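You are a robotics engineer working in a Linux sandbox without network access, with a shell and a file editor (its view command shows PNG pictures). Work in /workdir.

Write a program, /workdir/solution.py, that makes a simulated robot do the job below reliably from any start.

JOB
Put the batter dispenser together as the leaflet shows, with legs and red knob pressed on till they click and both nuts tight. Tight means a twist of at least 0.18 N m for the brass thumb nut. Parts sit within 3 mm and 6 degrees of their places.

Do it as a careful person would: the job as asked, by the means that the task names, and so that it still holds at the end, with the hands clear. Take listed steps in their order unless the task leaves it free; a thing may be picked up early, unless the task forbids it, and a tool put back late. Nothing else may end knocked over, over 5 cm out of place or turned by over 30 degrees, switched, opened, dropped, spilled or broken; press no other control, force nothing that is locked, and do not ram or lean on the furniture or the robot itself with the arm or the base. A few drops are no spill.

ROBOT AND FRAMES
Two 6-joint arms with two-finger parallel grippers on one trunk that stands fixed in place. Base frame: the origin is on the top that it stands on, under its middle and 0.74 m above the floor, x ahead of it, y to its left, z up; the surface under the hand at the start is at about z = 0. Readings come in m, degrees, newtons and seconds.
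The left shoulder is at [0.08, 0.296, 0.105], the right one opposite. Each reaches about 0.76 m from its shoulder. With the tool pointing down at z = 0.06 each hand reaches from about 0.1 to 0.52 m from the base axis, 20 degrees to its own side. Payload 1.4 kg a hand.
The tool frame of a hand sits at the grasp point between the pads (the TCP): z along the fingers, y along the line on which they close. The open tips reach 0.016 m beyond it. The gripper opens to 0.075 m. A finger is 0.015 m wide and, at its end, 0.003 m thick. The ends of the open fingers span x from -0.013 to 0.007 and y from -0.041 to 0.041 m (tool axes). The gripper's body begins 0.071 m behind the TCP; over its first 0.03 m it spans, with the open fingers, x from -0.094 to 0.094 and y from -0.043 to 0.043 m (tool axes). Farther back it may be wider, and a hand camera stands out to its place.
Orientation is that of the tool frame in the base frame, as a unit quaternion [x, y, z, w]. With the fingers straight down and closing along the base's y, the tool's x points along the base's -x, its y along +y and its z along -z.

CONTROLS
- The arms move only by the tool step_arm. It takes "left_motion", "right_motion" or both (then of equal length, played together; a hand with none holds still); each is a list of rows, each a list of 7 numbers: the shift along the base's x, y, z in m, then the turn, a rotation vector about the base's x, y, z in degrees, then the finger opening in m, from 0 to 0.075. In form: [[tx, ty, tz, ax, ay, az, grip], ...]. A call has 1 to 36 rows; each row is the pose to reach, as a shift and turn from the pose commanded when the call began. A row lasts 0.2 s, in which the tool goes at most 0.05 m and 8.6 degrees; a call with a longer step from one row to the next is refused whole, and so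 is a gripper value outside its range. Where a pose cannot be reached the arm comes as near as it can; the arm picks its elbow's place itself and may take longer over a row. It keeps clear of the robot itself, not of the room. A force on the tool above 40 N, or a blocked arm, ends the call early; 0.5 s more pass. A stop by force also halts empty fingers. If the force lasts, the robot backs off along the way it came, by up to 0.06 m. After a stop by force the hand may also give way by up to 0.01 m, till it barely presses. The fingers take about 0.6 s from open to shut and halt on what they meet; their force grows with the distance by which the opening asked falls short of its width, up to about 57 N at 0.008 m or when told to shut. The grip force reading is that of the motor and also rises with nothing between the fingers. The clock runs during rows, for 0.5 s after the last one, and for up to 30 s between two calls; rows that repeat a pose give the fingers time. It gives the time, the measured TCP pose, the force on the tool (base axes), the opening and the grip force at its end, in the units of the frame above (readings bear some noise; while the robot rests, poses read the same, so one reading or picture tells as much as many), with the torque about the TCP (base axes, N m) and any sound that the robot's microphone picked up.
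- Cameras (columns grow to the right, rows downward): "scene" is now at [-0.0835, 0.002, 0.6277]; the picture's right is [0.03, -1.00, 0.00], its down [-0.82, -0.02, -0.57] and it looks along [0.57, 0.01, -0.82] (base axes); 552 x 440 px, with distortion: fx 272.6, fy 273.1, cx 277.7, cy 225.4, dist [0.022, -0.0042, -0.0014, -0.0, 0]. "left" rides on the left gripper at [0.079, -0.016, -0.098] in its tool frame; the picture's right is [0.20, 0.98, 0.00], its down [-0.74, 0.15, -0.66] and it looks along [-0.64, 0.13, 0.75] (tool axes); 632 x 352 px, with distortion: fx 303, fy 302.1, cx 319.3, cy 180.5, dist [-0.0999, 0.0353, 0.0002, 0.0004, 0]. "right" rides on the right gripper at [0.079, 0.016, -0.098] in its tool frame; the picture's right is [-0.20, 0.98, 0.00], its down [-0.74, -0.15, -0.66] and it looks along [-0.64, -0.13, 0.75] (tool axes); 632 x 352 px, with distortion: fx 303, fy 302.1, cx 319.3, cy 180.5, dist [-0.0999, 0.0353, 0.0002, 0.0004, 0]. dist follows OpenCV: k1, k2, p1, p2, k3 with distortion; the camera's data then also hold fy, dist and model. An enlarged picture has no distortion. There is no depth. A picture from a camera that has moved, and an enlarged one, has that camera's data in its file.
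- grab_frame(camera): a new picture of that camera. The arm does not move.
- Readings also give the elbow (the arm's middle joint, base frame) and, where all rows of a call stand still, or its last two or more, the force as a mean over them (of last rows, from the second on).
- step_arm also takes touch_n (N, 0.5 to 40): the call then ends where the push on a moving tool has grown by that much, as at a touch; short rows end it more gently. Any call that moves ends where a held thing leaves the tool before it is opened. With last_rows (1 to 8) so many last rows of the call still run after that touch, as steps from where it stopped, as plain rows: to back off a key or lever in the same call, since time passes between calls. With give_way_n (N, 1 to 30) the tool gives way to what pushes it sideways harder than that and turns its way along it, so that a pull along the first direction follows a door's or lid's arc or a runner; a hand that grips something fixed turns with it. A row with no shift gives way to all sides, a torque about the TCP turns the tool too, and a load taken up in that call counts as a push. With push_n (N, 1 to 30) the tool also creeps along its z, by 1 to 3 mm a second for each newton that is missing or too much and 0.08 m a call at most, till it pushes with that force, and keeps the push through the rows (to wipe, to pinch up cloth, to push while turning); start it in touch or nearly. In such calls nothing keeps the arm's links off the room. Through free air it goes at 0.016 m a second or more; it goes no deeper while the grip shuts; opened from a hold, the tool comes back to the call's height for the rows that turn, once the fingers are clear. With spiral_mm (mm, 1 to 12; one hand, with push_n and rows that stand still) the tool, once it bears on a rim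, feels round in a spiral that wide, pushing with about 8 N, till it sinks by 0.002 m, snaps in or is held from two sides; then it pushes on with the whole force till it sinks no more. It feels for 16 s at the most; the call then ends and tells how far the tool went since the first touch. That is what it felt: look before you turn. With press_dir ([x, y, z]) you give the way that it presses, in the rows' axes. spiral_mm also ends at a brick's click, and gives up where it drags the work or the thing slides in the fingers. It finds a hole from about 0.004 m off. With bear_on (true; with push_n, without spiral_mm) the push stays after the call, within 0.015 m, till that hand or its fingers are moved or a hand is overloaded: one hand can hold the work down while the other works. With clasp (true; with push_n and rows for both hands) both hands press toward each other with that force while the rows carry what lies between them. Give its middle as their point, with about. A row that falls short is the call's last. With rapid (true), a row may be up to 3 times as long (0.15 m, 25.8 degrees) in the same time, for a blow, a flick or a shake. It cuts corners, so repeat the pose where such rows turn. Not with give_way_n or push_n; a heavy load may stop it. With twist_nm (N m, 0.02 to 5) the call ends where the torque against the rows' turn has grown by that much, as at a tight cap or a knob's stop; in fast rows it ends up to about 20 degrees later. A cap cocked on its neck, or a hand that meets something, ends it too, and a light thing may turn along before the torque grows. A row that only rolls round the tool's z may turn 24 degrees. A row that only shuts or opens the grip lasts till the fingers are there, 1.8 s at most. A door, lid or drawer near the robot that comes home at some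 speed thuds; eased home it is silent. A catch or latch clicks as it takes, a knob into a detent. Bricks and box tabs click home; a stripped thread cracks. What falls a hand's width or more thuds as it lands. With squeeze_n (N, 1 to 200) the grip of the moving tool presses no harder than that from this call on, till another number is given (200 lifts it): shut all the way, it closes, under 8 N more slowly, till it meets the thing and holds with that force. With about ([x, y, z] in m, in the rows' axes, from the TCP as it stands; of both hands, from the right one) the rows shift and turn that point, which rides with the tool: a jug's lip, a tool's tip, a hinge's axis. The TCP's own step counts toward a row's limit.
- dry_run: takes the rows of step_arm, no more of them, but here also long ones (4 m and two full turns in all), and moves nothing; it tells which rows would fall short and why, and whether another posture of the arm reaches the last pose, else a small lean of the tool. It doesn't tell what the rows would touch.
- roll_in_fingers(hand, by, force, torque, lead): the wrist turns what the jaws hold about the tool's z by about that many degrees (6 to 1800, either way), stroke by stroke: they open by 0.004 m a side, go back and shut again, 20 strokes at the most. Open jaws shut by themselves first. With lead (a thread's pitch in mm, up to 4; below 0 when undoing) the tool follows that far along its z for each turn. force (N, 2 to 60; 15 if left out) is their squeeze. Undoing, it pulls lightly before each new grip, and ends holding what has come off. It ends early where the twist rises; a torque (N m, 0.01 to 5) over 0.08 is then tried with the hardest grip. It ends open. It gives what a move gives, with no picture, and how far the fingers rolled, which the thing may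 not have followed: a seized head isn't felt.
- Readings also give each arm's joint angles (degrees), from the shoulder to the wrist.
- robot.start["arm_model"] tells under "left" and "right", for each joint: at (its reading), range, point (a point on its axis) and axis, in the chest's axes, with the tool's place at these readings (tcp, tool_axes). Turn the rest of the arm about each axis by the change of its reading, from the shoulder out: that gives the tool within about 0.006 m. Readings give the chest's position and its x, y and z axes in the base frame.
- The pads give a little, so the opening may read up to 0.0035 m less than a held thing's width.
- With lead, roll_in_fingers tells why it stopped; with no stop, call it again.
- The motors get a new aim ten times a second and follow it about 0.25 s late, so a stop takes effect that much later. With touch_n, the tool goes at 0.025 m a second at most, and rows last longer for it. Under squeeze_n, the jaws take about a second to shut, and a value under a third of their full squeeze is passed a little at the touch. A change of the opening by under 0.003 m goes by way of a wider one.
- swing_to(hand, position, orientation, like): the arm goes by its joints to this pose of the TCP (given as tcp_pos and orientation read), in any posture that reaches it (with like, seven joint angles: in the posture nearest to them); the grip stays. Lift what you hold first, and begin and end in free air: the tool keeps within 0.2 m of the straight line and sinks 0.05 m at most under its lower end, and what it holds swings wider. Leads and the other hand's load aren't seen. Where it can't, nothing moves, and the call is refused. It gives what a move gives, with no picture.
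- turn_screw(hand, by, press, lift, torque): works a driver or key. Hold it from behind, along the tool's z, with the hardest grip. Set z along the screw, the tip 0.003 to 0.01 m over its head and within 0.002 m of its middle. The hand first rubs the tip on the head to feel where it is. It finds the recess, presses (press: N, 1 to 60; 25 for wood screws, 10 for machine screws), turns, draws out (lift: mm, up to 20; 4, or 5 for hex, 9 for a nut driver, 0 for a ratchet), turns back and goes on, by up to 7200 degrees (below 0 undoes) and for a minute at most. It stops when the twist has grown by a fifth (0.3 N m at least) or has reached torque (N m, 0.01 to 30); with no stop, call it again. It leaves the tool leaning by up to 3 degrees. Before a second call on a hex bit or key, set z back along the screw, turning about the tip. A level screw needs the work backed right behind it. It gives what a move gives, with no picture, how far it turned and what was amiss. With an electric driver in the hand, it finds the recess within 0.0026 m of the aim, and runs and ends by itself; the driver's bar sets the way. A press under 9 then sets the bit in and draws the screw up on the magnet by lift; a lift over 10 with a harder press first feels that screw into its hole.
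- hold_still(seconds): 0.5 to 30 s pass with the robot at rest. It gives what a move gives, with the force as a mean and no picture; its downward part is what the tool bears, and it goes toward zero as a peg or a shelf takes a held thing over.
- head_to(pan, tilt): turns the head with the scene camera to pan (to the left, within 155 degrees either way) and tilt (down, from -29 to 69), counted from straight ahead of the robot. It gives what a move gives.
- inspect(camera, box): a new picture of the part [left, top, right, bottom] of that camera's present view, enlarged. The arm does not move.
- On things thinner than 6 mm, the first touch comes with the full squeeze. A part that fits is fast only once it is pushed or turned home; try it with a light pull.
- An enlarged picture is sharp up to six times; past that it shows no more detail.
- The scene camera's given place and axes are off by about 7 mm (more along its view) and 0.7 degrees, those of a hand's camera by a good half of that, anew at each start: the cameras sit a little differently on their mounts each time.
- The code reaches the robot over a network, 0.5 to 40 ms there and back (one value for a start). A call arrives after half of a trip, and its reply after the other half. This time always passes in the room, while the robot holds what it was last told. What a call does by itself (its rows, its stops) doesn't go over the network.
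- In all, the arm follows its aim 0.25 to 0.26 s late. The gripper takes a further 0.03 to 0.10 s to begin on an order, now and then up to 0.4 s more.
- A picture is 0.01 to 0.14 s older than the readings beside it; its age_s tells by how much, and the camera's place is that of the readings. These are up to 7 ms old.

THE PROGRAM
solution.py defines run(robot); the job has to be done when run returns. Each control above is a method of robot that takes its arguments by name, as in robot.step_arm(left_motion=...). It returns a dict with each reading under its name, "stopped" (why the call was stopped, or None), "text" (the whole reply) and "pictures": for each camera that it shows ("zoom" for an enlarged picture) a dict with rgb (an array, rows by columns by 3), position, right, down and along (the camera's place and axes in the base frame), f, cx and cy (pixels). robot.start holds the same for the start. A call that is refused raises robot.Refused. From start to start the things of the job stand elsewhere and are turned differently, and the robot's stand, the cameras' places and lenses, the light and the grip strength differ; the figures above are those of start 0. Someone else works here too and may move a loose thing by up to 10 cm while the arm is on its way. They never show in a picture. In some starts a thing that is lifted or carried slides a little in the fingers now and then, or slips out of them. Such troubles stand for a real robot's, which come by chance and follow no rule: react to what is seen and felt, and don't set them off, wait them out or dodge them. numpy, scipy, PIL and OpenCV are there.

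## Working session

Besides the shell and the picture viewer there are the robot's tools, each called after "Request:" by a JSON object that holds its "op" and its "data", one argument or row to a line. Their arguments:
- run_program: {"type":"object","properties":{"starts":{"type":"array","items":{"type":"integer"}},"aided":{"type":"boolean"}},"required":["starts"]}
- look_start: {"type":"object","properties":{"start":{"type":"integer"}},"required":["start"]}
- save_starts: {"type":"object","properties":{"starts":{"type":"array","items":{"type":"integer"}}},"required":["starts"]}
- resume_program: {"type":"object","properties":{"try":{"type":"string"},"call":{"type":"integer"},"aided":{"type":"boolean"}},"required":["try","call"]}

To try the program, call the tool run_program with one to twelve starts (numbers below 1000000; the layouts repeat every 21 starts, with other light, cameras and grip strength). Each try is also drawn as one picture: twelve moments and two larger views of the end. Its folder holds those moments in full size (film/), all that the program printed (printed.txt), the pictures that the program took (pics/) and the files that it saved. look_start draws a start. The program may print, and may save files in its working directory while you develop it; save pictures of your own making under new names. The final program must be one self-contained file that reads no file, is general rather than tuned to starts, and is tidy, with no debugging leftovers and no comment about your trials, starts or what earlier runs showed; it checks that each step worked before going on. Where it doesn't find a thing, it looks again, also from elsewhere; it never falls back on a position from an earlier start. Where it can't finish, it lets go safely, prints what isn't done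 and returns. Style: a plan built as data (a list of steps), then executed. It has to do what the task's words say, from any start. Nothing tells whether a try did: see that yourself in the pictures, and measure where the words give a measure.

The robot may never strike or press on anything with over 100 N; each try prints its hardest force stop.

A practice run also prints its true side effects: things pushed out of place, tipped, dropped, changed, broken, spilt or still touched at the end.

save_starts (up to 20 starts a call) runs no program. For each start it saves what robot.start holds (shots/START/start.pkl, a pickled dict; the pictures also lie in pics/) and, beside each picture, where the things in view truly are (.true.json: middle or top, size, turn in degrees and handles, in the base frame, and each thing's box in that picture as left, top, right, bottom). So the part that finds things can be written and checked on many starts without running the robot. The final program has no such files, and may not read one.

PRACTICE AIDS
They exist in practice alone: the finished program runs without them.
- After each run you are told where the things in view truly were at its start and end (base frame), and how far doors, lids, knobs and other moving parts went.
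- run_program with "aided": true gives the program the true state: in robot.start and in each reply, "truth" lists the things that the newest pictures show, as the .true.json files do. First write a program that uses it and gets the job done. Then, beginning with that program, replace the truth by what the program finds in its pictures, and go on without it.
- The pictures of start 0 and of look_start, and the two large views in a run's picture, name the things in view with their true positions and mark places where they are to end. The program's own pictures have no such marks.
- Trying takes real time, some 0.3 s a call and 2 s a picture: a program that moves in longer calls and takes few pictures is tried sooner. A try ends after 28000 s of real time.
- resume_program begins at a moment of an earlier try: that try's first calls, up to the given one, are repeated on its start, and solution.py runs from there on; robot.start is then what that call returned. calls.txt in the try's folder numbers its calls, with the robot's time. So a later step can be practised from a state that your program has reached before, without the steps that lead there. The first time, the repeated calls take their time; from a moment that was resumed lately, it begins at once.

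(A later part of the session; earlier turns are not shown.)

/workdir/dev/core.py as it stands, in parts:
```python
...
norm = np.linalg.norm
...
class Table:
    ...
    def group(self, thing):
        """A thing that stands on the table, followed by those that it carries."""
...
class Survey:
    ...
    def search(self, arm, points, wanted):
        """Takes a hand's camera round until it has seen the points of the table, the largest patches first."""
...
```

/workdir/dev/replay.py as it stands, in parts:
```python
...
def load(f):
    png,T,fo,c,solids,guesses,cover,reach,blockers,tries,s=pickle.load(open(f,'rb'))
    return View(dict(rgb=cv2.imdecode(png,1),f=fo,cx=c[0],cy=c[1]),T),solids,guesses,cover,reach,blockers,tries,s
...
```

```bash
cd /workdir && cat build.py; cat dev/hook.py; cat dev/ed.py
```

```text
import glob,sys
core=''.join(open(f).read() for f in sorted(glob.glob('/workdir/src/*.py'))).rstrip()+'\n'
open('/workdir/dev/core.py','w').write(core)
if sys.argv[1:]==['final']: open('/workdir/solution.py','w').write(core)
elif len(sys.argv)>1:
    head="import sys; sys.path.insert(0,'/workdir/dev')\nimport core\nfrom core import *\n"
    open('/workdir/solution.py','w').write(head+''.join('\n\n'+open('/workdir/dev/'+a+'.py').read() for a in sys.argv[1:]))
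# ---- development hook
import os, pickle, time
np.set_printoptions(precision=2, suppress=True, linewidth=170)
DEV = dict(calls=0, n=0, rig=None, tag='')
os.makedirs('ov', exist_ok=True)
LOG = open('log.txt', 'w')
def log(*a): print(f"[{DEV['calls']} {DEV['rig'].state['time_s']:.0f}s]", *a, file=LOG, flush=True)
def mm(d): return np.r_[np.asarray(d)[:3] * 1e3, np.asarray(d)[3:]]
def kindof(solids):
    if solids and solids[0].__class__ is Hull and len(solids) > 1 and not any(solids is v for v in SHAPES.values()): return f'grp{len(solids)}'
    for k, v in SHAPES.items():
        if solids is v: return k
    return f'{len(solids)}solids'
_call = Rig.call
def call(self, control, **a):
    DEV['rig'] = self; r = _call(self, control, **a); DEV['calls'] += 1
    if control == 'inspect': DEV['cam'] = a['camera']
    extra = {k: v for k, v in r.items() if not k.startswith(('left_', 'right_', 'chest', 'head pan')) and k not in ('pictures', 'text', 'truth', 'time_s', 'stopped', 'stops so far') and 'joints allow' not in k and 'it has an f' not in k}
    if r.get('truth'): DEV.setdefault('truth', {})[DEV['calls']] = r['truth']
    if extra or r['stopped']: log('   reply', control, r['stopped'], extra)
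    return r
Rig.call = call
_locate = View.locate
def snap(view, solids, T, blockers, label):
    DEV['n'] += 1
    im = (255 * (view.rgb[..., ::-1] / 255) ** .75).astype(np.uint8).copy()
    e = view.outline(solids, T, blockers)
    if len(e.point):
        uv, n, _ = view.project(e, T); d, q = view.match(uv, n, e.dark, 2)
        for p, a, b in zip(uv, d, q):
            x, y = int(p[0]), int(p[1]); im[y:y + 2, x:x + 2] = (0, 255, 0) if b > .3 and abs(a) < 1.2 else (0, 0, 255)
    name = f"{DEV['n']:03d} {getattr(view, 'cam', '?')} {kindof(solids)} {label}"
    cv2.putText(im, name, (3, 16), 0, .55, (0, 255, 255), 2); cv2.imwrite(f"ov/{DEV['n']:03d}.jpg", im)
    return name, e
def locate(self, solids, guesses, cover, reach, blockers=(), tries=3):
    s = _locate(self, solids, guesses, cover, reach, blockers, tries)
    name, e = snap(self, solids, s.T, blockers, f'{s.score:.2f}')
    c = e.point.mean(0) if len(e.point) else np.zeros(3)
    log('   see', name, len(e.point), f1(mm(between(guesses[0] @ pose(c), s.T @ pose(c)))))
    pickle.dump((cv2.imencode('.png', self.rgb)[1], self.T, self.f, self.centre, solids, guesses, cover, reach, blockers, tries, s), open(f"ov/{DEV['n']:03d}.pkl", 'wb')) if DEV.get('keep') else 0
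    return s
View.locate = locate
def checkpoint(job, name):
    rig = job.rig; robot, rig.robot = rig.robot, None; pics = rig.state.pop('pictures', None)
    pickle.dump((job, DEV['calls'], DEV['n']), open(f'{name}.pkl', 'wb')); rig.robot = robot; log('checkpoint', name, DEV['calls'])
def restore(robot, path):
    job, DEV['calls'], DEV['n'] = pickle.load(open(path, 'rb')); job.rig.robot = robot; job.rig.state.update(robot.start); DEV['rig'] = job.rig
    return job
def f1(v, n=1): return '(' + ' '.join(f'{x:.{n}f}' for x in v) + ')'
def st(arm):
    g = DEV.get('goal'); d = f1(mm(between(g, arm.tool() @ arm.grip))) if g is not None and arm.held else ''
    return f"{d} F{f1(arm.value('wrist_force'))} M{f1(arm.value('ft_torque'), 2)} a-r{f1(mm(between(arm.read, arm.aim))[:3])} w{arm.value('gripper_width') * 1e3:.1f}"
def wrapfn(name, before=None, after=None, owner=core):
    f = getattr(owner, name)
    def g(*a, **k):
        b = before(*a, **k) if before else None
        r = f(*a, **k)
        if after: after(r, b, *a, **k)
        return r
    setattr(owner, name, g)
    if owner is core: globals()[name] = g
def setgoal(g): DEV['goal'] = g
wrapfn('send', after=lambda r, b, arm, poses, *a, **k: log('  mv', len(poses), st(arm)) if DEV.get('goal') is not None else 0, owner=Arm)
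wrapfn('line_up', before=lambda t, arm, goal, *a: setgoal(goal))
wrapfn('release', before=lambda arm: setgoal(None))
wrapfn('measure', before=lambda t, arm, *a: arm.grip, after=lambda r, b, t, arm, *a: log('measured', r, st(arm).split('F')[0], 'slid', f1(mm(between(b, arm.grip))), 'local', f1(mm(between(inv(arm.local) @ arm.tool(), arm.tool())))))
wrapfn('fetch', before=lambda j, th, h: log('HOLD', th.kind, f'{h.merit:.2f}', h.arm.name, f'{tilt_of(h.grasp):.0f}', h.turns, f1(th.T[:3, 3] * 1e3, 0)),
       after=lambda r, b, j, th, h: log('picked', st(h.arm), 'off', f1(mm(between(inv(pose(R=rz(h.turns[0])) @ h.grasp), h.arm.grip)))), owner=Job)
wrapfn('put_by', before=lambda j, th, *a: log('PUTBY', th.kind), after=lambda r, b, j, th, *a: log('put by', r, f1(th.T[:3, 3] * 1e3, 0)), owner=Job)
wrapfn('take_over', before=lambda t, g, h: log('TAKEOVER', h.arm.name, f'{h.merit:.2f} {tilt_of(h.grasp):.0f}'), after=lambda r, b, t, g, h: log('taken', st(h.arm)))
wrapfn('widest_swing', after=lambda r, b, *a: log('SWING', r[0].name, r[2], round(90 - lean(r[1]) + 90)))
wrapfn('miss', before=lambda t, th: log('MISS', th.kind), owner=Table)
wrapfn('follow', after=lambda r, b, arm, *a, **k: log('stroke', r, st(arm)) if 'twist_nm' in k else 0, owner=Arm)
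_init = Setback.__init__
def sinit(self, *a): _init(self, *a); log('SETBACK', *a); setgoal(None); pickle.dump(DEV.get('truth'), open('truth.pkl', 'wb'))
Setback.__init__ = sinit
wrapfn('find_standing', after=lambda r, b, t, th, *a: log('placed', None if r is None else f1(mm(between(th.T, r)))))
wrapfn('enter', after=lambda r, b, arm, g, e: log('entered', r, f'{(height(arm, g) - e) * 1e3:.1f}'))
_look = Camera.look
def look(self, *a):
    v = _look(self, *a); v.cam = self.name; return v
Camera.look = look
def play(job, last=99):
    DEV['keep'] = 1; DEV['rig'] = job.rig; attempts = Counter()
    while left := [step for step in PLAN[:last] if job.count(step.what) < step.count]:
        step = left[0]; i = PLAN.index(step); attempts[step] += 1
        if attempts[step] == 1: log('STEP', i, step.title)
        if attempts[step] > ATTEMPTS: print('FAILED', i); checkpoint(job, 'fail'); job.give_up(); return
        try: step.action(job, step.what); checkpoint(job, f's{i}')
        except TROUBLE as e: print(i, str(e)[:70]); import traceback; log(traceback.format_exc()) if not isinstance(e, Setback) else 0; job.recover(); checkpoint(job, f'x{DEV["calls"]}')
    print('DONE')
def resume(robot, path):
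    job = restore(robot, '/workdir/runs/' + path + '.pkl')
    for a in job.rig.arms: a.read = a.reading()
    for t in job.table.things: t.__dict__.setdefault('part', t.kind); t.__dict__.setdefault('strayed', False)
    for a in job.rig.arms: a.__dict__.setdefault('trail', []); a.__dict__.setdefault('balked', False)
    return job
def sub(f,a,b,n=1):
    import glob
    f=glob.glob('/workdir/src/'+f+'*')[0] if '/' not in f else '/workdir/'+f
    s=open(f).read(); assert a in s,(f,a); open(f,'w').write(s.replace(a,b,n))
def swap(f,first,last,new):
    """replace from `first` up to (not including) `last`"""
    import glob
    f=glob.glob('/workdir/src/'+f+'*')[0] if '/' not in f else '/workdir/'+f
    s=open(f).read(); i=s.index(first); j=s.index(last,i+1) if last else len(s); open(f,'w').write(s[:i]+new+s[j:])
```

```bash
cd /workdir
cat tools/mont.py; sed -n 330,420p runs/045_start122/calls.txt | awk '{printf "%s:%s:%s ", $1,$2,$4}'; echo; ls runs/045_start122/pics | grep png | sort -n | awk '{printf "%s ", $1}' | sed 's/_zoom.png//g' | cut -c1-1500; cat runs/045_start122/pics/999_zoom.json
```

```text
import sys,cv2,numpy as np
# mont.py out cols scale files...
out,cols,sc=sys.argv[1],int(sys.argv[2]),float(sys.argv[3])
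ims=[]
for f in sys.argv[4:]:
    im=cv2.imread(f); im=cv2.resize(im,None,fx=sc,fy=sc,interpolation=cv2.INTER_AREA if sc<1 else cv2.INTER_CUBIC)
    cv2.putText(im,f.split('/')[-1][:-4],(3,12),0,0.4,(0,255,255),1); ims.append(im)
h=max(i.shape[0] for i in ims); w=max(i.shape[1] for i in ims)
rows=-(-len(ims)//cols); M=np.zeros((rows*h,cols*w,3),np.uint8)
for k,i in enumerate(ims): M[k//cols*h:k//cols*h+i.shape[0],k%cols*w:k%cols*w+i.shape[1]]=i
cv2.imwrite(out,M)
330:501.6:step_arm 331:501.6:inspect 332:504.9:step_arm 333:504.9:inspect 334:509.8:step_arm 335:509.8:inspect 336:515.0:step_arm 337:515.0:inspect 338:517.5:step_arm 339:517.5:inspect 340:520.7:step_arm 341:520.8:inspect 342:527.6:step_arm 343:527.6:inspect 344:530.4:step_arm 345:530.4:inspect 346:534.1:step_arm 347:534.1:inspect 348:536.4:step_arm 349:536.4:inspect 350:539.2:step_arm 351:539.2:inspect 352:544.3:step_arm 353:544.3:inspect 354:547.6:step_arm 355:547.6:inspect 356:550.1:step_arm 357:550.1:inspect 358:553.3:step_arm 359:557.2:step_arm 360:557.2:inspect 361:561.9:step_arm 362:561.9:inspect 363:565.0:step_arm 364:565.0:inspect 365:568.5:step_arm 366:568.5:inspect 367:572.0:step_arm 368:572.0:inspect 369:574.8:step_arm 370:574.8:inspect 371:579.3:step_arm 372:579.3:inspect 373:582.6:step_arm 374:582.6:inspect 375:588.0:step_arm 376:588.0:inspect 377:593.3:step_arm 378:593.3:inspect 379:596.3:step_arm 380:596.3:inspect 381:599.8:step_arm 382:599.8:inspect 383:604.6:step_arm 384:604.6:inspect 385:608.3:step_arm 386:608.3:inspect 387:616.5:step_arm 388:617.6:step_arm 389:617.6:inspect 390:623.3:step_arm 391:623.3:inspect 392:626.1:step_arm 393:626.1:inspect 394:629.4:step_arm 395:630.8:head_to 396:630.8:inspect 397:631.8:inspect 398:631.9:inspect 399:631.9:inspect 400:634.2:head_to 401:634.2:inspect 402:636.8:head_to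 403:636.8:inspect 404:641.4:step_arm 405:641.4:inspect 406:644.8:step_arm 407:644.8:inspect 408:650.7:step_arm 409:650.7:inspect 410:652.8:step_arm 411:652.8:inspect 412:655.8:step_arm 413:655.8:inspect 414:660.9:step_arm 415:660.9:inspect 416:663.5:step_arm 417:663.5:inspect 418:668.7:step_arm 419:668.7:inspect 420:672.0:step_arm 
000_left.png 000_right.png 000_scene.png 007 008 009 011 012 013 014 015 017 018 019 020 021 023 026 027 029 030 034 036 037 040 042 045 047 050 052 055 059 061 062 065 067 069 072 074 076 079 080 083 084 086 090 093 097 100 103 104 105 109 110 111 117 118 119 123 124 125 126 127 128 129 130 131 135 136 138 142 145 152 154 156 160 161 171 174 175 177 180 183 189 193 194 195 199 200 201 218 221 222 225 228 231 235 239 240 241 245 246 247 257 261 262 263 265 268 271 274 275 280 281 282 286 287 288 295 296 297 300 301 302 303 307 308 310 313 316 319 320 321 322 325 327 329 331 333 335 338 340 342 344 346 349 352 354 356 358 360 362 364 368 370 372 374 376 378 381 383 385 387 389 391 393 395 398 400 403 405 407 409 411 413 416 418 420 422 424 426 428 430 434 436 438 441 442 443 444 446 448 450 452 455 457 459 461 463 465 468 470 472 475 477 479 481 483 486 488 490 492 495 497 499 501 503 505 507 509 511 513 516 518 520 522 525 527 529 531 533 535 537 540 542 544 546 548 550 552 555 556 557 558 560 562 564 567 569 571 573 575 577 579 582 584 586 588 591 593 595 597 600 602 604 606 608 610 612 614 617 619 621 623 625 627 629 631 633 636 638 640 642 645 647 649 651 653 655 657 659 661 663 665 667 670 671 672 673 675 678 680 682 684 686 688 690 692 694 697 699 701 703 705 708 710 713 715 717 719 721 723 725 727 729 731 733 735 737 740 742 745 747 749 751 753 755 757 759 761 763 765 767 769 771 774 777 779 782 783 784 785 787 789 791 793 795 797 799 801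 803 805 809 811 813 815 817 819
{"position": [0.2495, 0.5369, 0.2011], "right": [-0.9364, 0.3493, -0.0324], "down": [0.1967, 0.5991, 0.7762], "along": [0.2905, 0.7205, -0.6297], "f": 280.6, "cx": 319.7, "cy": 180.0, "age_s": 0.053}
```

```bash
cd /workdir && sed -n 270,332p runs/045_start122/calls.txt | awk '{printf "%s:%s:%s ", $1,$2,$4}'; echo; cd runs/045_start122/pics; python3 /workdir/tools/mont.py /workdir/v/a.png 4 0.6 295_zoom.png 297_zoom.png 300_zoom.png 303_zoom.png 307_zoom.png 308_zoom.png 310_zoom.png 313_zoom.png 316_zoom.png 319_zoom.png 320_zoom.png 321_zoom.png 322_zoom.png 325_zoom.png 327_zoom.png 329_zoom.png
```

```text
270:396.8:inspect 271:397.5:inspect 272:401.1:step_arm 273:401.1:inspect 274:403.2:step_arm 275:404.5:step_arm 276:404.5:inspect 277:406.4:step_arm 278:407.5:step_arm 279:407.5:inspect 280:409.3:step_arm 281:411.9:step_arm 282:411.9:inspect 283:412.6:inspect 284:412.8:inspect 285:412.9:inspect 286:416.2:step_arm 287:416.3:inspect 288:418.8:head_to 289:418.8:inspect 290:421.5:head_to 291:421.5:inspect 292:426.4:step_arm 293:426.4:inspect 294:429.9:step_arm 295:429.9:inspect 296:436.1:step_arm 297:436.1:inspect 298:439.6:step_arm 299:439.6:inspect 300:442.4:step_arm 301:442.5:inspect 302:446.4:step_arm 303:446.4:inspect 304:449.0:step_arm 305:449.0:inspect 306:454.2:step_arm 307:454.2:inspect 308:457.8:step_arm 309:461.8:step_arm 310:461.8:inspect 311:464.7:step_arm 312:464.7:inspect 313:469.6:step_arm 314:469.6:inspect 315:471.1:step_arm 316:471.1:inspect 317:477.0:step_arm 318:477.0:inspect 319:481.9:step_arm 320:481.9:inspect 321:484.4:step_arm 322:484.4:inspect 323:488.1:step_arm 324:488.1:inspect 325:491.3:step_arm 326:495.3:step_arm 327:495.3:inspect 328:498.8:step_arm 329:498.8:inspect 330:501.6:step_arm 331:501.6:inspect 332:504.9:step_arm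 
```

View /workdir/v/a.png

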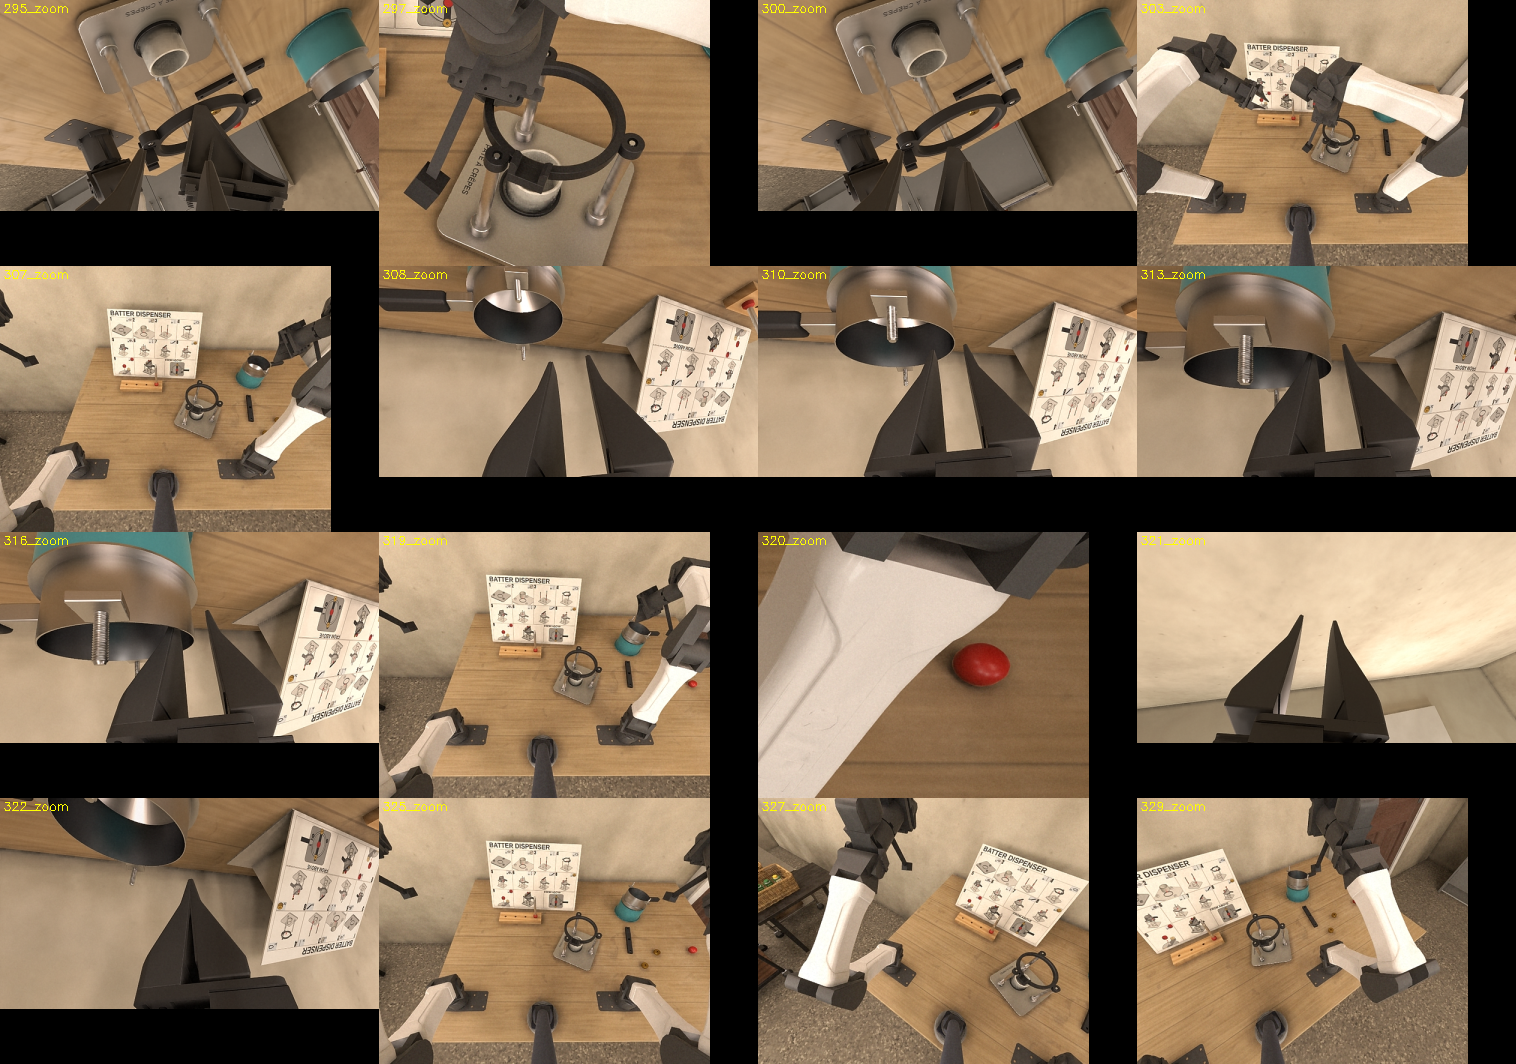

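```bash
cd /workdir && for f in runs/*/printed.txt; do grep -H "left the tool" $f | sed 's/; the commanded.*//; s#/printed.txt##; s#runs/##' ; done | cut -c1-150; echo; ls -d runs/0{29,30,31,32,34,35,36,37,38,39,40,44,45}_* | wc -l; grep -H "^\[.*measured True" runs/0{29,31,32,34,38,39}_*/log.txt | python3 -c "
import sys,re
import numpy as np
for l in sys.stdin:
    m=re.search(r'slid \(([^)]*)\)',l); v=np.array(m.group(1).split(),float)
    if np.linalg.norm(v[:3])>7: print(l.split('/')[1], l.split(':')[1][:12], v)
" | head -70
```

```text
031_start11:lay the ring on the legs: stopped in row 10 (right hand): the held thing left the tool
032_start49:9 stopped in row 9 (left hand): the held thing left the tool; the comman
034_start74:10 stopped in row 1 (right hand): the held thing left the tool; the comma
038_start81:9 stopped in row 9 (left hand): the held thing left the tool; the comman
038_start88:12 stopped in row 9 (right hand): the held thing left the tool; the comma
039_start94:12 stopped in row 11 (right hand): the held thing left the tool; the comm
044_start112:set nut 1 on its stud: stopped in row 13 (left hand): the held thing left the tool
044_start112:set nut 2 on its stud: stopped in row 9 (left hand): the held thing left the tool
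044_start116:set the cup into its seat: stopped in row 11 (left hand): the held thing left the tool
045_start117:hang the funnel in the ring: stopped in row 9 (right hand): the held thing left the tool
045_start122:hang the funnel in the ring: stopped in row 11 (right hand): the held thing left the tool
045_start129:clear the room round the base: stopped in row 21 (left hand): the held thing left the tool

99
029_start1 [284 440s] m [-3.5 -1.   7.9 -0.7 -4.  -0.9]
029_start7 [130 172s] m [ 4.6 -0.  14.2 -0.2 -0.8  0.1]
029_start9 [339 542s] m [ 0.3 -0.6 -8.2  0.6  0.9 -0.3]
031_start12 [262 456s] m [-6.5 -1.   5.7  0.2 -4.7  0.1]
031_start14 [271 471s] m [-4.9  1.   5.7 -0.6 -4.  -0.4]
032_start42 [122 206s] m [ 6.4  0.   3.7 -0.1  0.4  0.1]
034_start63 [188 297s] m [ 4.2 -0.2 -9.   0.2  5.4 -0.2]
038_start85 [371 548s] m [ 4.1 -0.2 -6.4 -0.3  0.5 -0.1]
039_start103 [451 758s] m [-8.3  0.5  3.2 -0.8 -4.  -0.5]
```

```bash
cd /workdir/runs/045_start117/pics; ls | grep png | sort -n | awk '{printf "%s ", $1}' | sed 's/_zoom.png//g' | cut -c1-900; echo; grep head_to ../calls.txt | head -20 | tr '\n' ';'
```

```text
000_left.png 000_right.png 000_scene.png 007 008 009 011 012 013 014 015 016 018 019 020 021 022 026 028 029 032 034 037 039 041 044 046 050 052 053 056 058 061 063 065 068 070 071 075 076 079 082 086 089 095 096 097 101 102 104 116 117 118 121 122 123 124 125 127 128 132 133 136 139 142 148 152 153 154 159 160 161 174 178 179 181 184 187 193 197 198 199 203 204 205 215 218 219 220 223 226 229 234 238 239 240 244 245 246 256 260 261 263 264 265 268 269 272 275 278 281 285 286 287 291 292 293 299 300 301 305 306 307 308 311 312 314 318 321 325 327 328 329 331 333 335 338 340 342 345 347 350 352 354 356 358 360 364 366 368 370 372 375 377 379 381 383 385 388 390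 393 395 397 399 402 404 406 408 410 412 414 417 418 419 420 423 425 427 429 431 433 436 439 441 443 445 447 449 451 453 457 459 461 463 465 467 469 471 474 476 478 480 482 485 487 489 491 494 496 498 500 502 504 506 508 510 512 515

5 11.9 s head_to;294 448.1 s head_to;296 450.8 s head_to;372 637.3 s head_to;377 640.4 s head_to;379 643.1 s head_to;467 850.6 s head_to;473 855.2 s head_to;475 857.9 s head_to;559 1049.2 s head_to;564 1052.3 s head_to;566 1054.9 s head_to;652 1267.2 s head_to;657 1270.3 s head_to;659 1272.8 s head_to;743 1469.7 s head_to;748 1472.7 s head_to;750 1475.2 s head_to;832 1676.9 s head_to;837 1680.8 s head_to;
```

```bash
cd /workdir/runs/045_start117/pics; python3 /workdir/tools/mont.py /workdir/v/a.png 3 0.8 314_zoom.png 318_zoom.png 321_zoom.png 325_zoom.png 327_zoom.png 328_zoom.png 329_zoom.png 331_zoom.png 335_zoom.png; sed -n 280,297p ../calls.txt | tr '\n' ';'; cd ../../045_start122; sed -n 272,292p calls.txt | tr '\n' ';'
```

```text
280 429.1 s inspect;281 430.7 s step_arm;282 431.9 s step_arm;283 431.9 s inspect;284 433.9 s step_arm;285 435.0 s step_arm;286 437.9 s step_arm;287 437.9 s inspect;288 441.7 s step_arm;289 441.8 s inspect;290 442.6 s inspect;291 442.6 s inspect;292 445.9 s step_arm;293 445.9 s inspect;294 448.1 s head_to;295 448.1 s inspect;296 450.8 s head_to;297 450.8 s inspect;272 401.1 s step_arm;273 401.1 s inspect;274 403.2 s step_arm;275 404.5 s step_arm;276 404.5 s inspect;277 406.4 s step_arm;278 407.5 s step_arm;279 407.5 s inspect;280 409.3 s step_arm;281 411.9 s step_arm;282 411.9 s inspect;283 412.6 s inspect;284 412.8 s inspect;285 412.9 s inspect;286 416.2 s step_arm;287 416.3 s inspect;288 418.8 s head_to;289 418.8 s inspect;290 421.5 s head_to;291 421.5 s inspect;292 426.4 s step_arm;
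```

View /workdir/v/a.png

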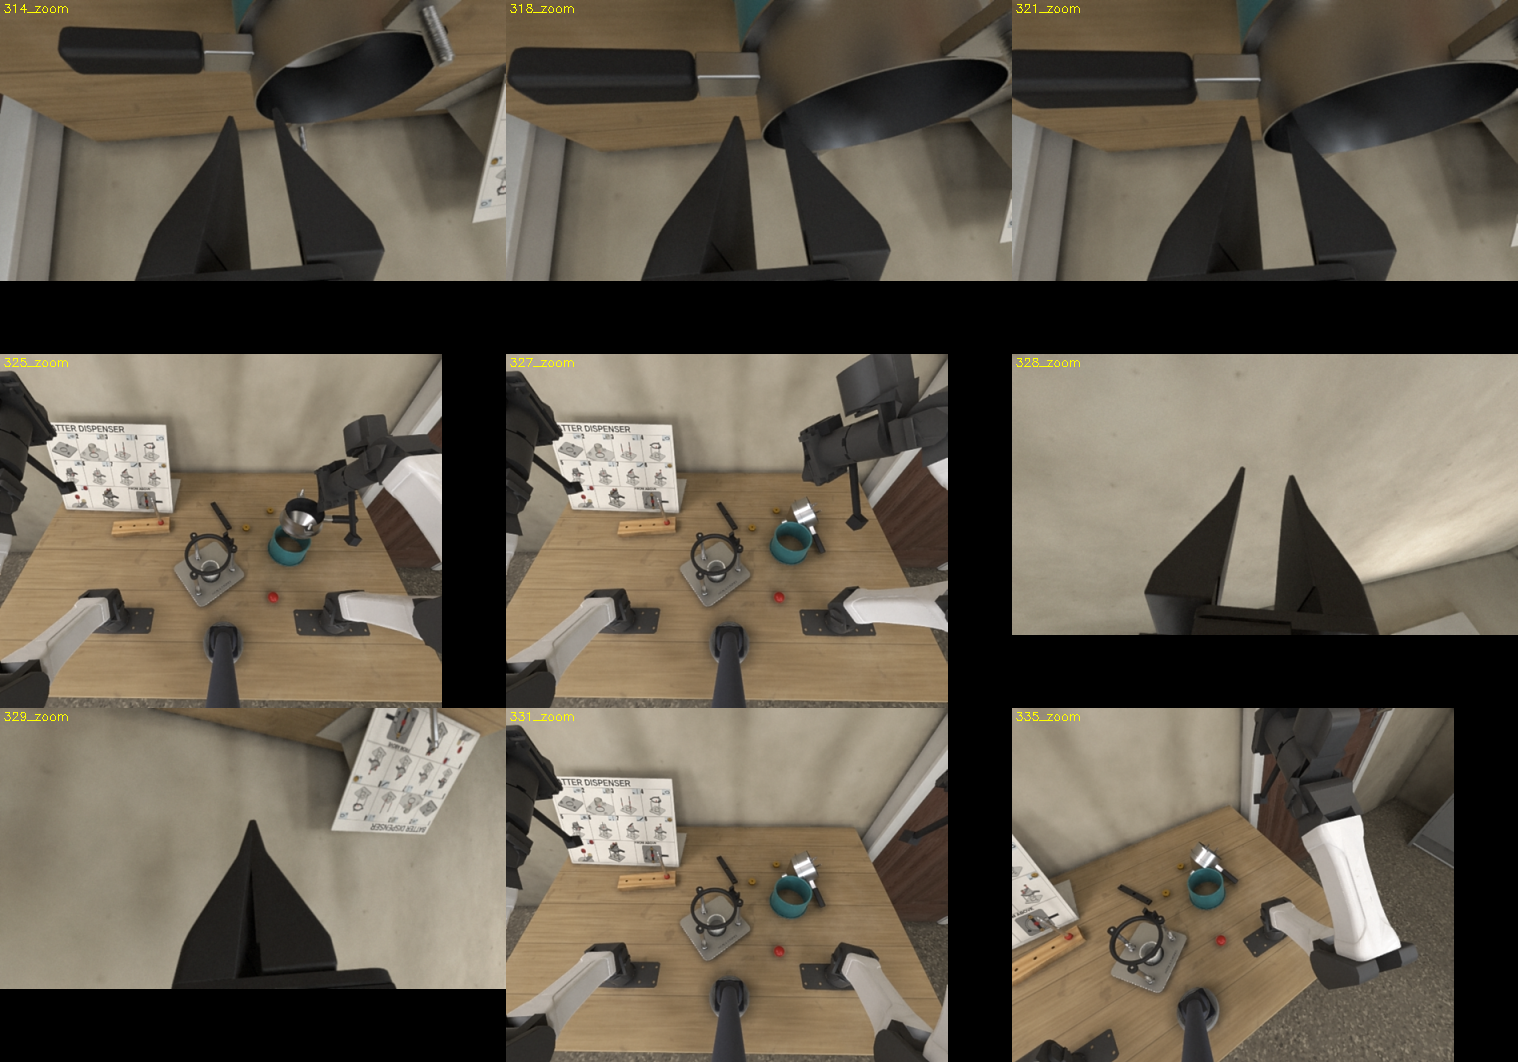

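```bash
cd /workdir && cat > tools/slides.py <<'E'
import glob,re,sys,numpy as np
from collections import defaultdict
R=defaultdict(list)
for f in sorted(glob.glob('/workdir/runs/0[2-9]*/log.txt')):
    run=f.split('/')[3]
    if int(run[:3])<29 or int(run[:3])==33: continue
    cur=None
    for l in open(f):
        m=re.search(r'HOLD (\w+).* (left|right) (-?\d+) ',l)
        if m: cur=[run,l.split(']')[0],int(m.group(3)),np.zeros(6),0]; R[m.group(1)].append(cur)
        m=re.search(r'measured True.*slid \(([^)]*)\)',l)
        if m and cur and cur[4]<2: cur[3]+=np.array(m.group(1).split(),float); cur[4]+=1
for k,v in R.items():
    print(k,len(v),'tilts',np.percentile([c[2] for c in v],[5,25,50,75,95]))
    for c in sorted(v,key=lambda c:-np.linalg.norm(c[3][:3]))[:7]: print('    ',c[0],c[1],c[2],c[3].round(1))
E
python3 tools/slides.py; cat dev/e7.py; cat dev/full.py dev/r.py
```

```text
cup 74 tilts [12. 12. 12. 12. 34.]
     029_start7 [112 140s 20 [ 4.4  0.2 14.8 -0.3 -0.8  0.1]
     038_start87 [73 97s 34 [-1.6  0.  -3.1 -0.3  0.9  0.2]
     039_start94 [59 94s 12 [-0.3  0.   3.  -0.2 -3.6  0. ]
     032_start50 [60 93s 12 [ 2.4  0.1 -0.5  0.   0.4  0. ]
     038_start85 [71 86s 12 [ 0.1 -0.2 -2.2  0.   0.3  0. ]
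     029_start5 [58 83s 12 [ 1.  -0.1 -1.7  0.   0.1  0. ]
     034_start77 [59 90s 12 [ 0.4  0.   1.9  0.  -1.4  0. ]
leg 203 tilts [-17.1  45.   45.   45.   49. ]
     032_start42 [100 150s 45 [ 6.7  0.   3.6 -0.1  0.5  0.1]
     032_start50 [175 298s 45 [ 7.   0.4  1.2 -0.3  0.2  0.3]
     031_start11 [98 155s 45 [ 5.6  0.2  3.1 -0.2 -0.2  0.2]
     029_start0 [185 277s 45 [ 2.2 -0.4 -4.5  0.   0.   0. ]
     032_start62 [153 254s 45 [ 4.1  0.   0.  -0.1  1.   0.1]
     034_start74 [99 144s 45 [ 1.7 -0.2 -3.5  0.1  2.4 -0.1]
     038_start91 [199 303s 45 [ 1.4  0.2 -3.   0.   0.3  0. ]
ring 81 tilts [12. 20. 20. 20. 34.]
     039_start104 [254 417s 20 [ -3.   -0.8   6.1   3.5 -15.5   1.5]
     043_start104 [254 417s 20 [ -2.5  -1.    6.2   3.7 -15.8   1. ]
     034_start62 [271 424s 20 [-3.  -0.2  3.   2.1 -6.1  1.6]
     032_start47 [210 356s 20 [-3.2  0.   0.8  1.2 -0.2  4.7]
     029_start5 [211 320s 20 [-3.1 -0.1  0.7  1.3 -0.2  4.3]
     034_start45 [284 467s 20 [-2.9 -0.2 -0.6 -0.3 -0.1 -1.4]
     032_start58 [205 333s 20 [-2.9  0.   0.5 -1.   0.2 -3.9]
funnel 86 tilts [34. 34. 40. 49. 60.]
     031_start12 [240 411s 34 [-6.7 -1.4  5.8  0.2 -4.9  0.1]
     029_start1 [263 397s 49 [-3.3 -1.6  7.5 -0.9 -3.9 -1. ]
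     031_start14 [251 428s 40 [-4.5  1.5  5.4 -0.6 -3.9 -0.5]
     032_start47 [251 429s 60 [ 1.1  5.7  4.   0.  -2.7  2.4]
     032_start42 [249 405s 34 [-4.4  0.3  4.  -0.1 -2.4 -0.1]
     032_start46 [305 510s 54 [ 0.4  4.   4.2  2.2 -3.   3.2]
     038_start88 [302 444s 54 [-2.4  3.6  3.7  0.1 -4.2  1.1]
plunger 62 tilts [40. 45. 45. 45. 54.]
     038_start84 [293 437s 45 [ 3.  -0.2  6.6  0.1 -0.2 -0.1]
     029_start5 [296 474s 49 [ 5.3  0.2 -2.3  0.   0.7 -0.1]
     031_start12 [284 494s 40 [-3.6  0.2  3.3 -0.1 -0.1  0.1]
     034_start72 [335 563s 45 [ 3.3 -0.3  1.3  0.1  0.4 -0.1]
     038_start82 [344 514s 45 [ 2.5  0.4 -2.1 -0.1  0.   0.1]
     039_start92 [301 494s 45 [ 2.3 -0.2 -2.1  0.1  0.7 -0.1]
     039_start98 [307 491s 45 [ 1.4  0.5 -2.5  0.   0.3  0. ]
bar 103 tilts [12. 34. 34. 40. 45.]
     039_start103 [415 694s 45 [-8.5  0.4  3.6 -0.7 -3.9 -0.3]
     038_start85 [351 510s 40 [ 4.1 -0.3 -6.7 -0.3  0.5  0. ]
     032_start50 [341 568s 34 [-3.8  0.2  1.4 -0.3 -0.4  0.5]
     032_start44 [389 650s 28 [-1.6  0.   2.4 -0.1 -0.3  0.1]
     034_start78 [379 617s 34 [-0.9  0.1 -2.7  0.1  0.6 -0.1]
     038_start86 [374 598s 28 [-1.4 -0.1  1.8 -0.2 -0.5  0.1]
     039_start100 [359 580s 40 [ 0.4  0.  -2.2  0.1  0.6 -0.2]
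nut 119 tilts [27.2 28.  34.  40.  45. ]
     029_start2 [438 734s 28 [ 3.3  0.2 -5.8  0.2  2.5 -0.2]
     029_start7 [466 750s 34 [ 1.2  0.3 -5.4  0.1  1.7 -0.1]
     029_start6 [591 1017s 34 [-0.3  0.3 -4.8  0.  -0.6  0. ]
     029_start5 [379 607s 34 [ 3.1 -0.5 -3.2  0.   0.6  0.1]
     038_start83 [627 1029s 49 [-2.1  0.8  3.6 -0.1  4.3  0. ]
     039_start104 [649 1126s 40 [ 2.3  0.2 -3.1 -0.2  0.3  0.2]
     038_start45 [669 1212s 28 [ 2.  -0.1 -3.3  0.   1.4  0. ]
knob 61 tilts [28. 34. 34. 40. 45.]
     039_start103 [861 1573s 34 [3.7 0.1 2.4 0.  0.5 0. ]
     034_start74 [834 1481s 40 [ 1.4 -0.2 -2.1  0.   0.1  0. ]
     032_start50 [828 1444s 45 [-2.4  0.1 -0.1  0.  -0.1  0. ]
     038_start82 [862 1496s 34 [ 1.3 -0.1 -2.   0.  -0.5  0. ]
     031_start14 [789 1454s 40 [-1.8 -0.4  1.4  0.   2.4  0. ]
     039_start92 [782 1416s 45 [-1.9 -0.2  1.2  0.   0.7  0. ]
     032_start47 [779 1373s 40 [ 1.   0.1 -2.   0.  -1.4  0. ]
def run(robot):
    job = Job(robot); DEV['keep'] = 0; job.get_ready(0); table = job.table; out = []
    def shots(tag):
        for a in job.rig.arms: table.park(a)
        L = []
        for pan in (0, 35, -35):
            v = job.rig.head.turn(pan); L.append((pan, cv2.imencode('.png', v.rgb)[1], v.T, v.f, v.centre, job.rig.state.get('truth')))
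        pickle.dump(L, open(f'{tag}.pkl', 'wb'))
    shots('before')
    for kind in ('knob', 'nut', 'nut', 'bar', 'cup', 'ring', 'leg', 'leg', 'leg', 'plunger', 'funnel'):
        try:
            for a in job.rig.arms: a.local = pose()
            if not job.loose(kind): continue
            goal = upright(table.all('base')[0].T @ places(kind)[0])
            thing, hold = max(((t, job.hold_for(t, t.T, goal)) for t in job.loose(kind)), key=lambda o: o[1].merit)
            if not hold.arm: hold = job.hold_for(thing, thing.T); hold = hold._replace(turns=hold.turns * 2)
            arm = hold.arm; job.fetch(thing, hold)
            q = arm.solve(raised(goal @ pose(R=rz(hold.turns[1])) @ hold.grasp, SEATS[kind].drop))
            if slack(q) < 0: q = parked(arm)
            arm.aim = arm.read; send = arm.send
            def cut(poses, **k):
                poses = poses[:10]; return send(poses, [0.0] * 7 + [HANDLING[kind].opening + 0.01 * (kind != 'cup')] * 3)
            arm.send = cut
            try: arm.follow(table.route(arm, q), 0.7)
            finally: del arm.send
            T = arm.tool() @ arm.grip; arm.held = None; table.things.remove(thing); job.rig.call('hold_still', seconds=2.0)
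            log('DROPPED', kind, f1(T[:3, 3] * 1e3, 0), round(lean(T)))
            arm.local = pose(); table.park(arm)
        except Setback as e: log('skip', kind, e); job.recover()
        if kind in ('cup', 'plunger', 'funnel'): shots('after_' + kind)
    checkpoint(job, 'end')
def run(robot):
    play(Job(robot))
def run(robot):
    where = {1144: ('039_start94/x653', 13), 1445: ('039_start96/s13', 16), 417: ('039_start104/s5', 7), 600: ('032_start49/x362', 10)}
    path, last = where[min(where, key=lambda t: abs(t - robot.start['time_s']))]
    play(resume(robot, path), last)
```

```bash
cd /workdir && ls -d runs/033*; grep -h "DROPPED\|skip" runs/033*/log.txt | cut -d']' -f2 | sort | awk '{printf "%s;", $0}'; echo; cat > /tmp/m33.py <<'E'
import pickle,glob,cv2,numpy as np
ims=[]
for d in sorted(glob.glob('/workdir/runs/033*')):
    try: L=pickle.load(open(d+'/after_funnel.pkl','rb'))
    except Exception as e: print(d,e); continue
    im=cv2.imdecode(L[0][1],1)[...,::-1][70:330,60:500]
    ims.append(cv2.resize(im,None,fx=1.15,fy=1.15,interpolation=cv2.INTER_CUBIC))
    t=[x for p in L for x in (p[5] or []) if 'batter funnel' in str(x)][:1]; print(d[-8:],t)
while len(ims)%3: ims.append(ims[0]*0)
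cv2.imwrite('/workdir/v/a.png',np.vstack([np.hstack(ims[i:i+3]) for i in range(0,len(ims),3)]))
E
python3 /tmp/m33.py | cut -c1-260
```

```text
runs/033_start63
runs/033_start65
runs/033_start68
runs/033_start70
runs/033_start71
runs/033_start73
 DROPPED bar (192 41 115) 4; DROPPED bar (234 -27 129) 2; DROPPED bar (237 130 194) 2; DROPPED cup (279 227 74) 0; DROPPED cup (298 274 106) 7; DROPPED cup (447 410 162) 18; DROPPED cup (449 416 208) 27; DROPPED cup (502 498 230) 40; DROPPED funnel (374 92 181) 4; DROPPED funnel (399 7 161) 9; DROPPED funnel (442 -53 164) 4; DROPPED funnel (486 142 272) 36; DROPPED funnel (489 -34 157) 3; DROPPED knob (169 -22 191) 2; DROPPED knob (250 190 182) 2; DROPPED knob (373 10 205) 3; DROPPED leg (430 378 181) 23; DROPPED leg (440 493 148) 14; DROPPED leg (466 256 148) 20; DROPPED leg (466 416 189) 28; DROPPED leg (476 268 258) 18; DROPPED leg (483 366 215) 37; DROPPED leg (486 256 150) 16; DROPPED leg (487 304 229) 29; DROPPED leg (497 66 150) 13; DROPPED leg (498 124 170) 7; DROPPED leg (499 313 152) 16; DROPPED leg (509 369 152) 16; DROPPED leg (511 176 182) 9; DROPPED leg (540 179 255) 32; DROPPED leg (556 202 234) 29; DROPPED nut (181 26 203) 2; DROPPED nut (258 -39 248) 26; DROPPED nut (313 -309 142) 7; DROPPED nut (328 47 158) 6; DROPPED nut (345 -83 174) 8; DROPPED nut (351 14 182) 9; DROPPED nut (357 -78 142) 5; DROPPED nut (400 -157 191) 23; DROPPED nut (430 -45 174) 5; DROPPED nut (470 -31 163) 5; DROPPED plunger (334 158 193) 0; DROPPED plunger (342 142 145) 2; DROPPED plunger (381 298 174) 1; DROPPED plunger (414 10 189) 0; DROPPED plunger (485 98 184) 2; DROPPED ring (246 382 183) 10; DROPPED ring (258 246 99) 9; DROPPED ring (260 373 167) 37; DROPPED ring (269 104 106) 11; DROPPED ring (289 478 185) 25; skip bar left hand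 out of reach, approached as far as the arm can; skip bar right hand out of reach, approached as far as the arm can; skip knob the knob is not where it was; skip knob the knob is not where it was;
/workdir/runs/033_start63 [Errno 2] No such file or directory: '/workdir/runs/033_start63/after_funnel.pkl'
_start65 [{'name': 'batter funnel', 'centre': [0.404, 0.021, 0.065], 'size': [0.207, 0.142, 0.134], 'yaw': -91.0, 'tilt': 56, 'foot_top_z': [-0.064, 0.195]}]
_start68 [{'name': 'batter funnel', 'centre': [0.34, -0.091, 0.035], 'size': [0.207, 0.142, 0.134], 'yaw': -100.0, 'tilt': 56, 'foot_top_z': [-0.089, 0.159]}]
_start70 [{'name': 'batter funnel', 'centre': [0.474, -0.099, 0.035], 'size': [0.207, 0.142, 0.134], 'yaw': -111.0, 'tilt': 56, 'foot_top_z': [-0.089, 0.159]}]
_start71 [{'name': 'batter funnel', 'centre': [0.375, -0.029, 0.069], 'size': [0.207, 0.142, 0.134], 'yaw': -88.0, 'tilt': 12, 'foot_top_z': [-0.013, 0.151]}]
_start73 [{'name': 'batter funnel', 'centre': [0.428, -0.184, 0.066], 'size': [0.207, 0.142, 0.134], 'yaw': -90.0, 'tilt': 2, 'foot_top_z': [-0.006, 0.138]}]
```

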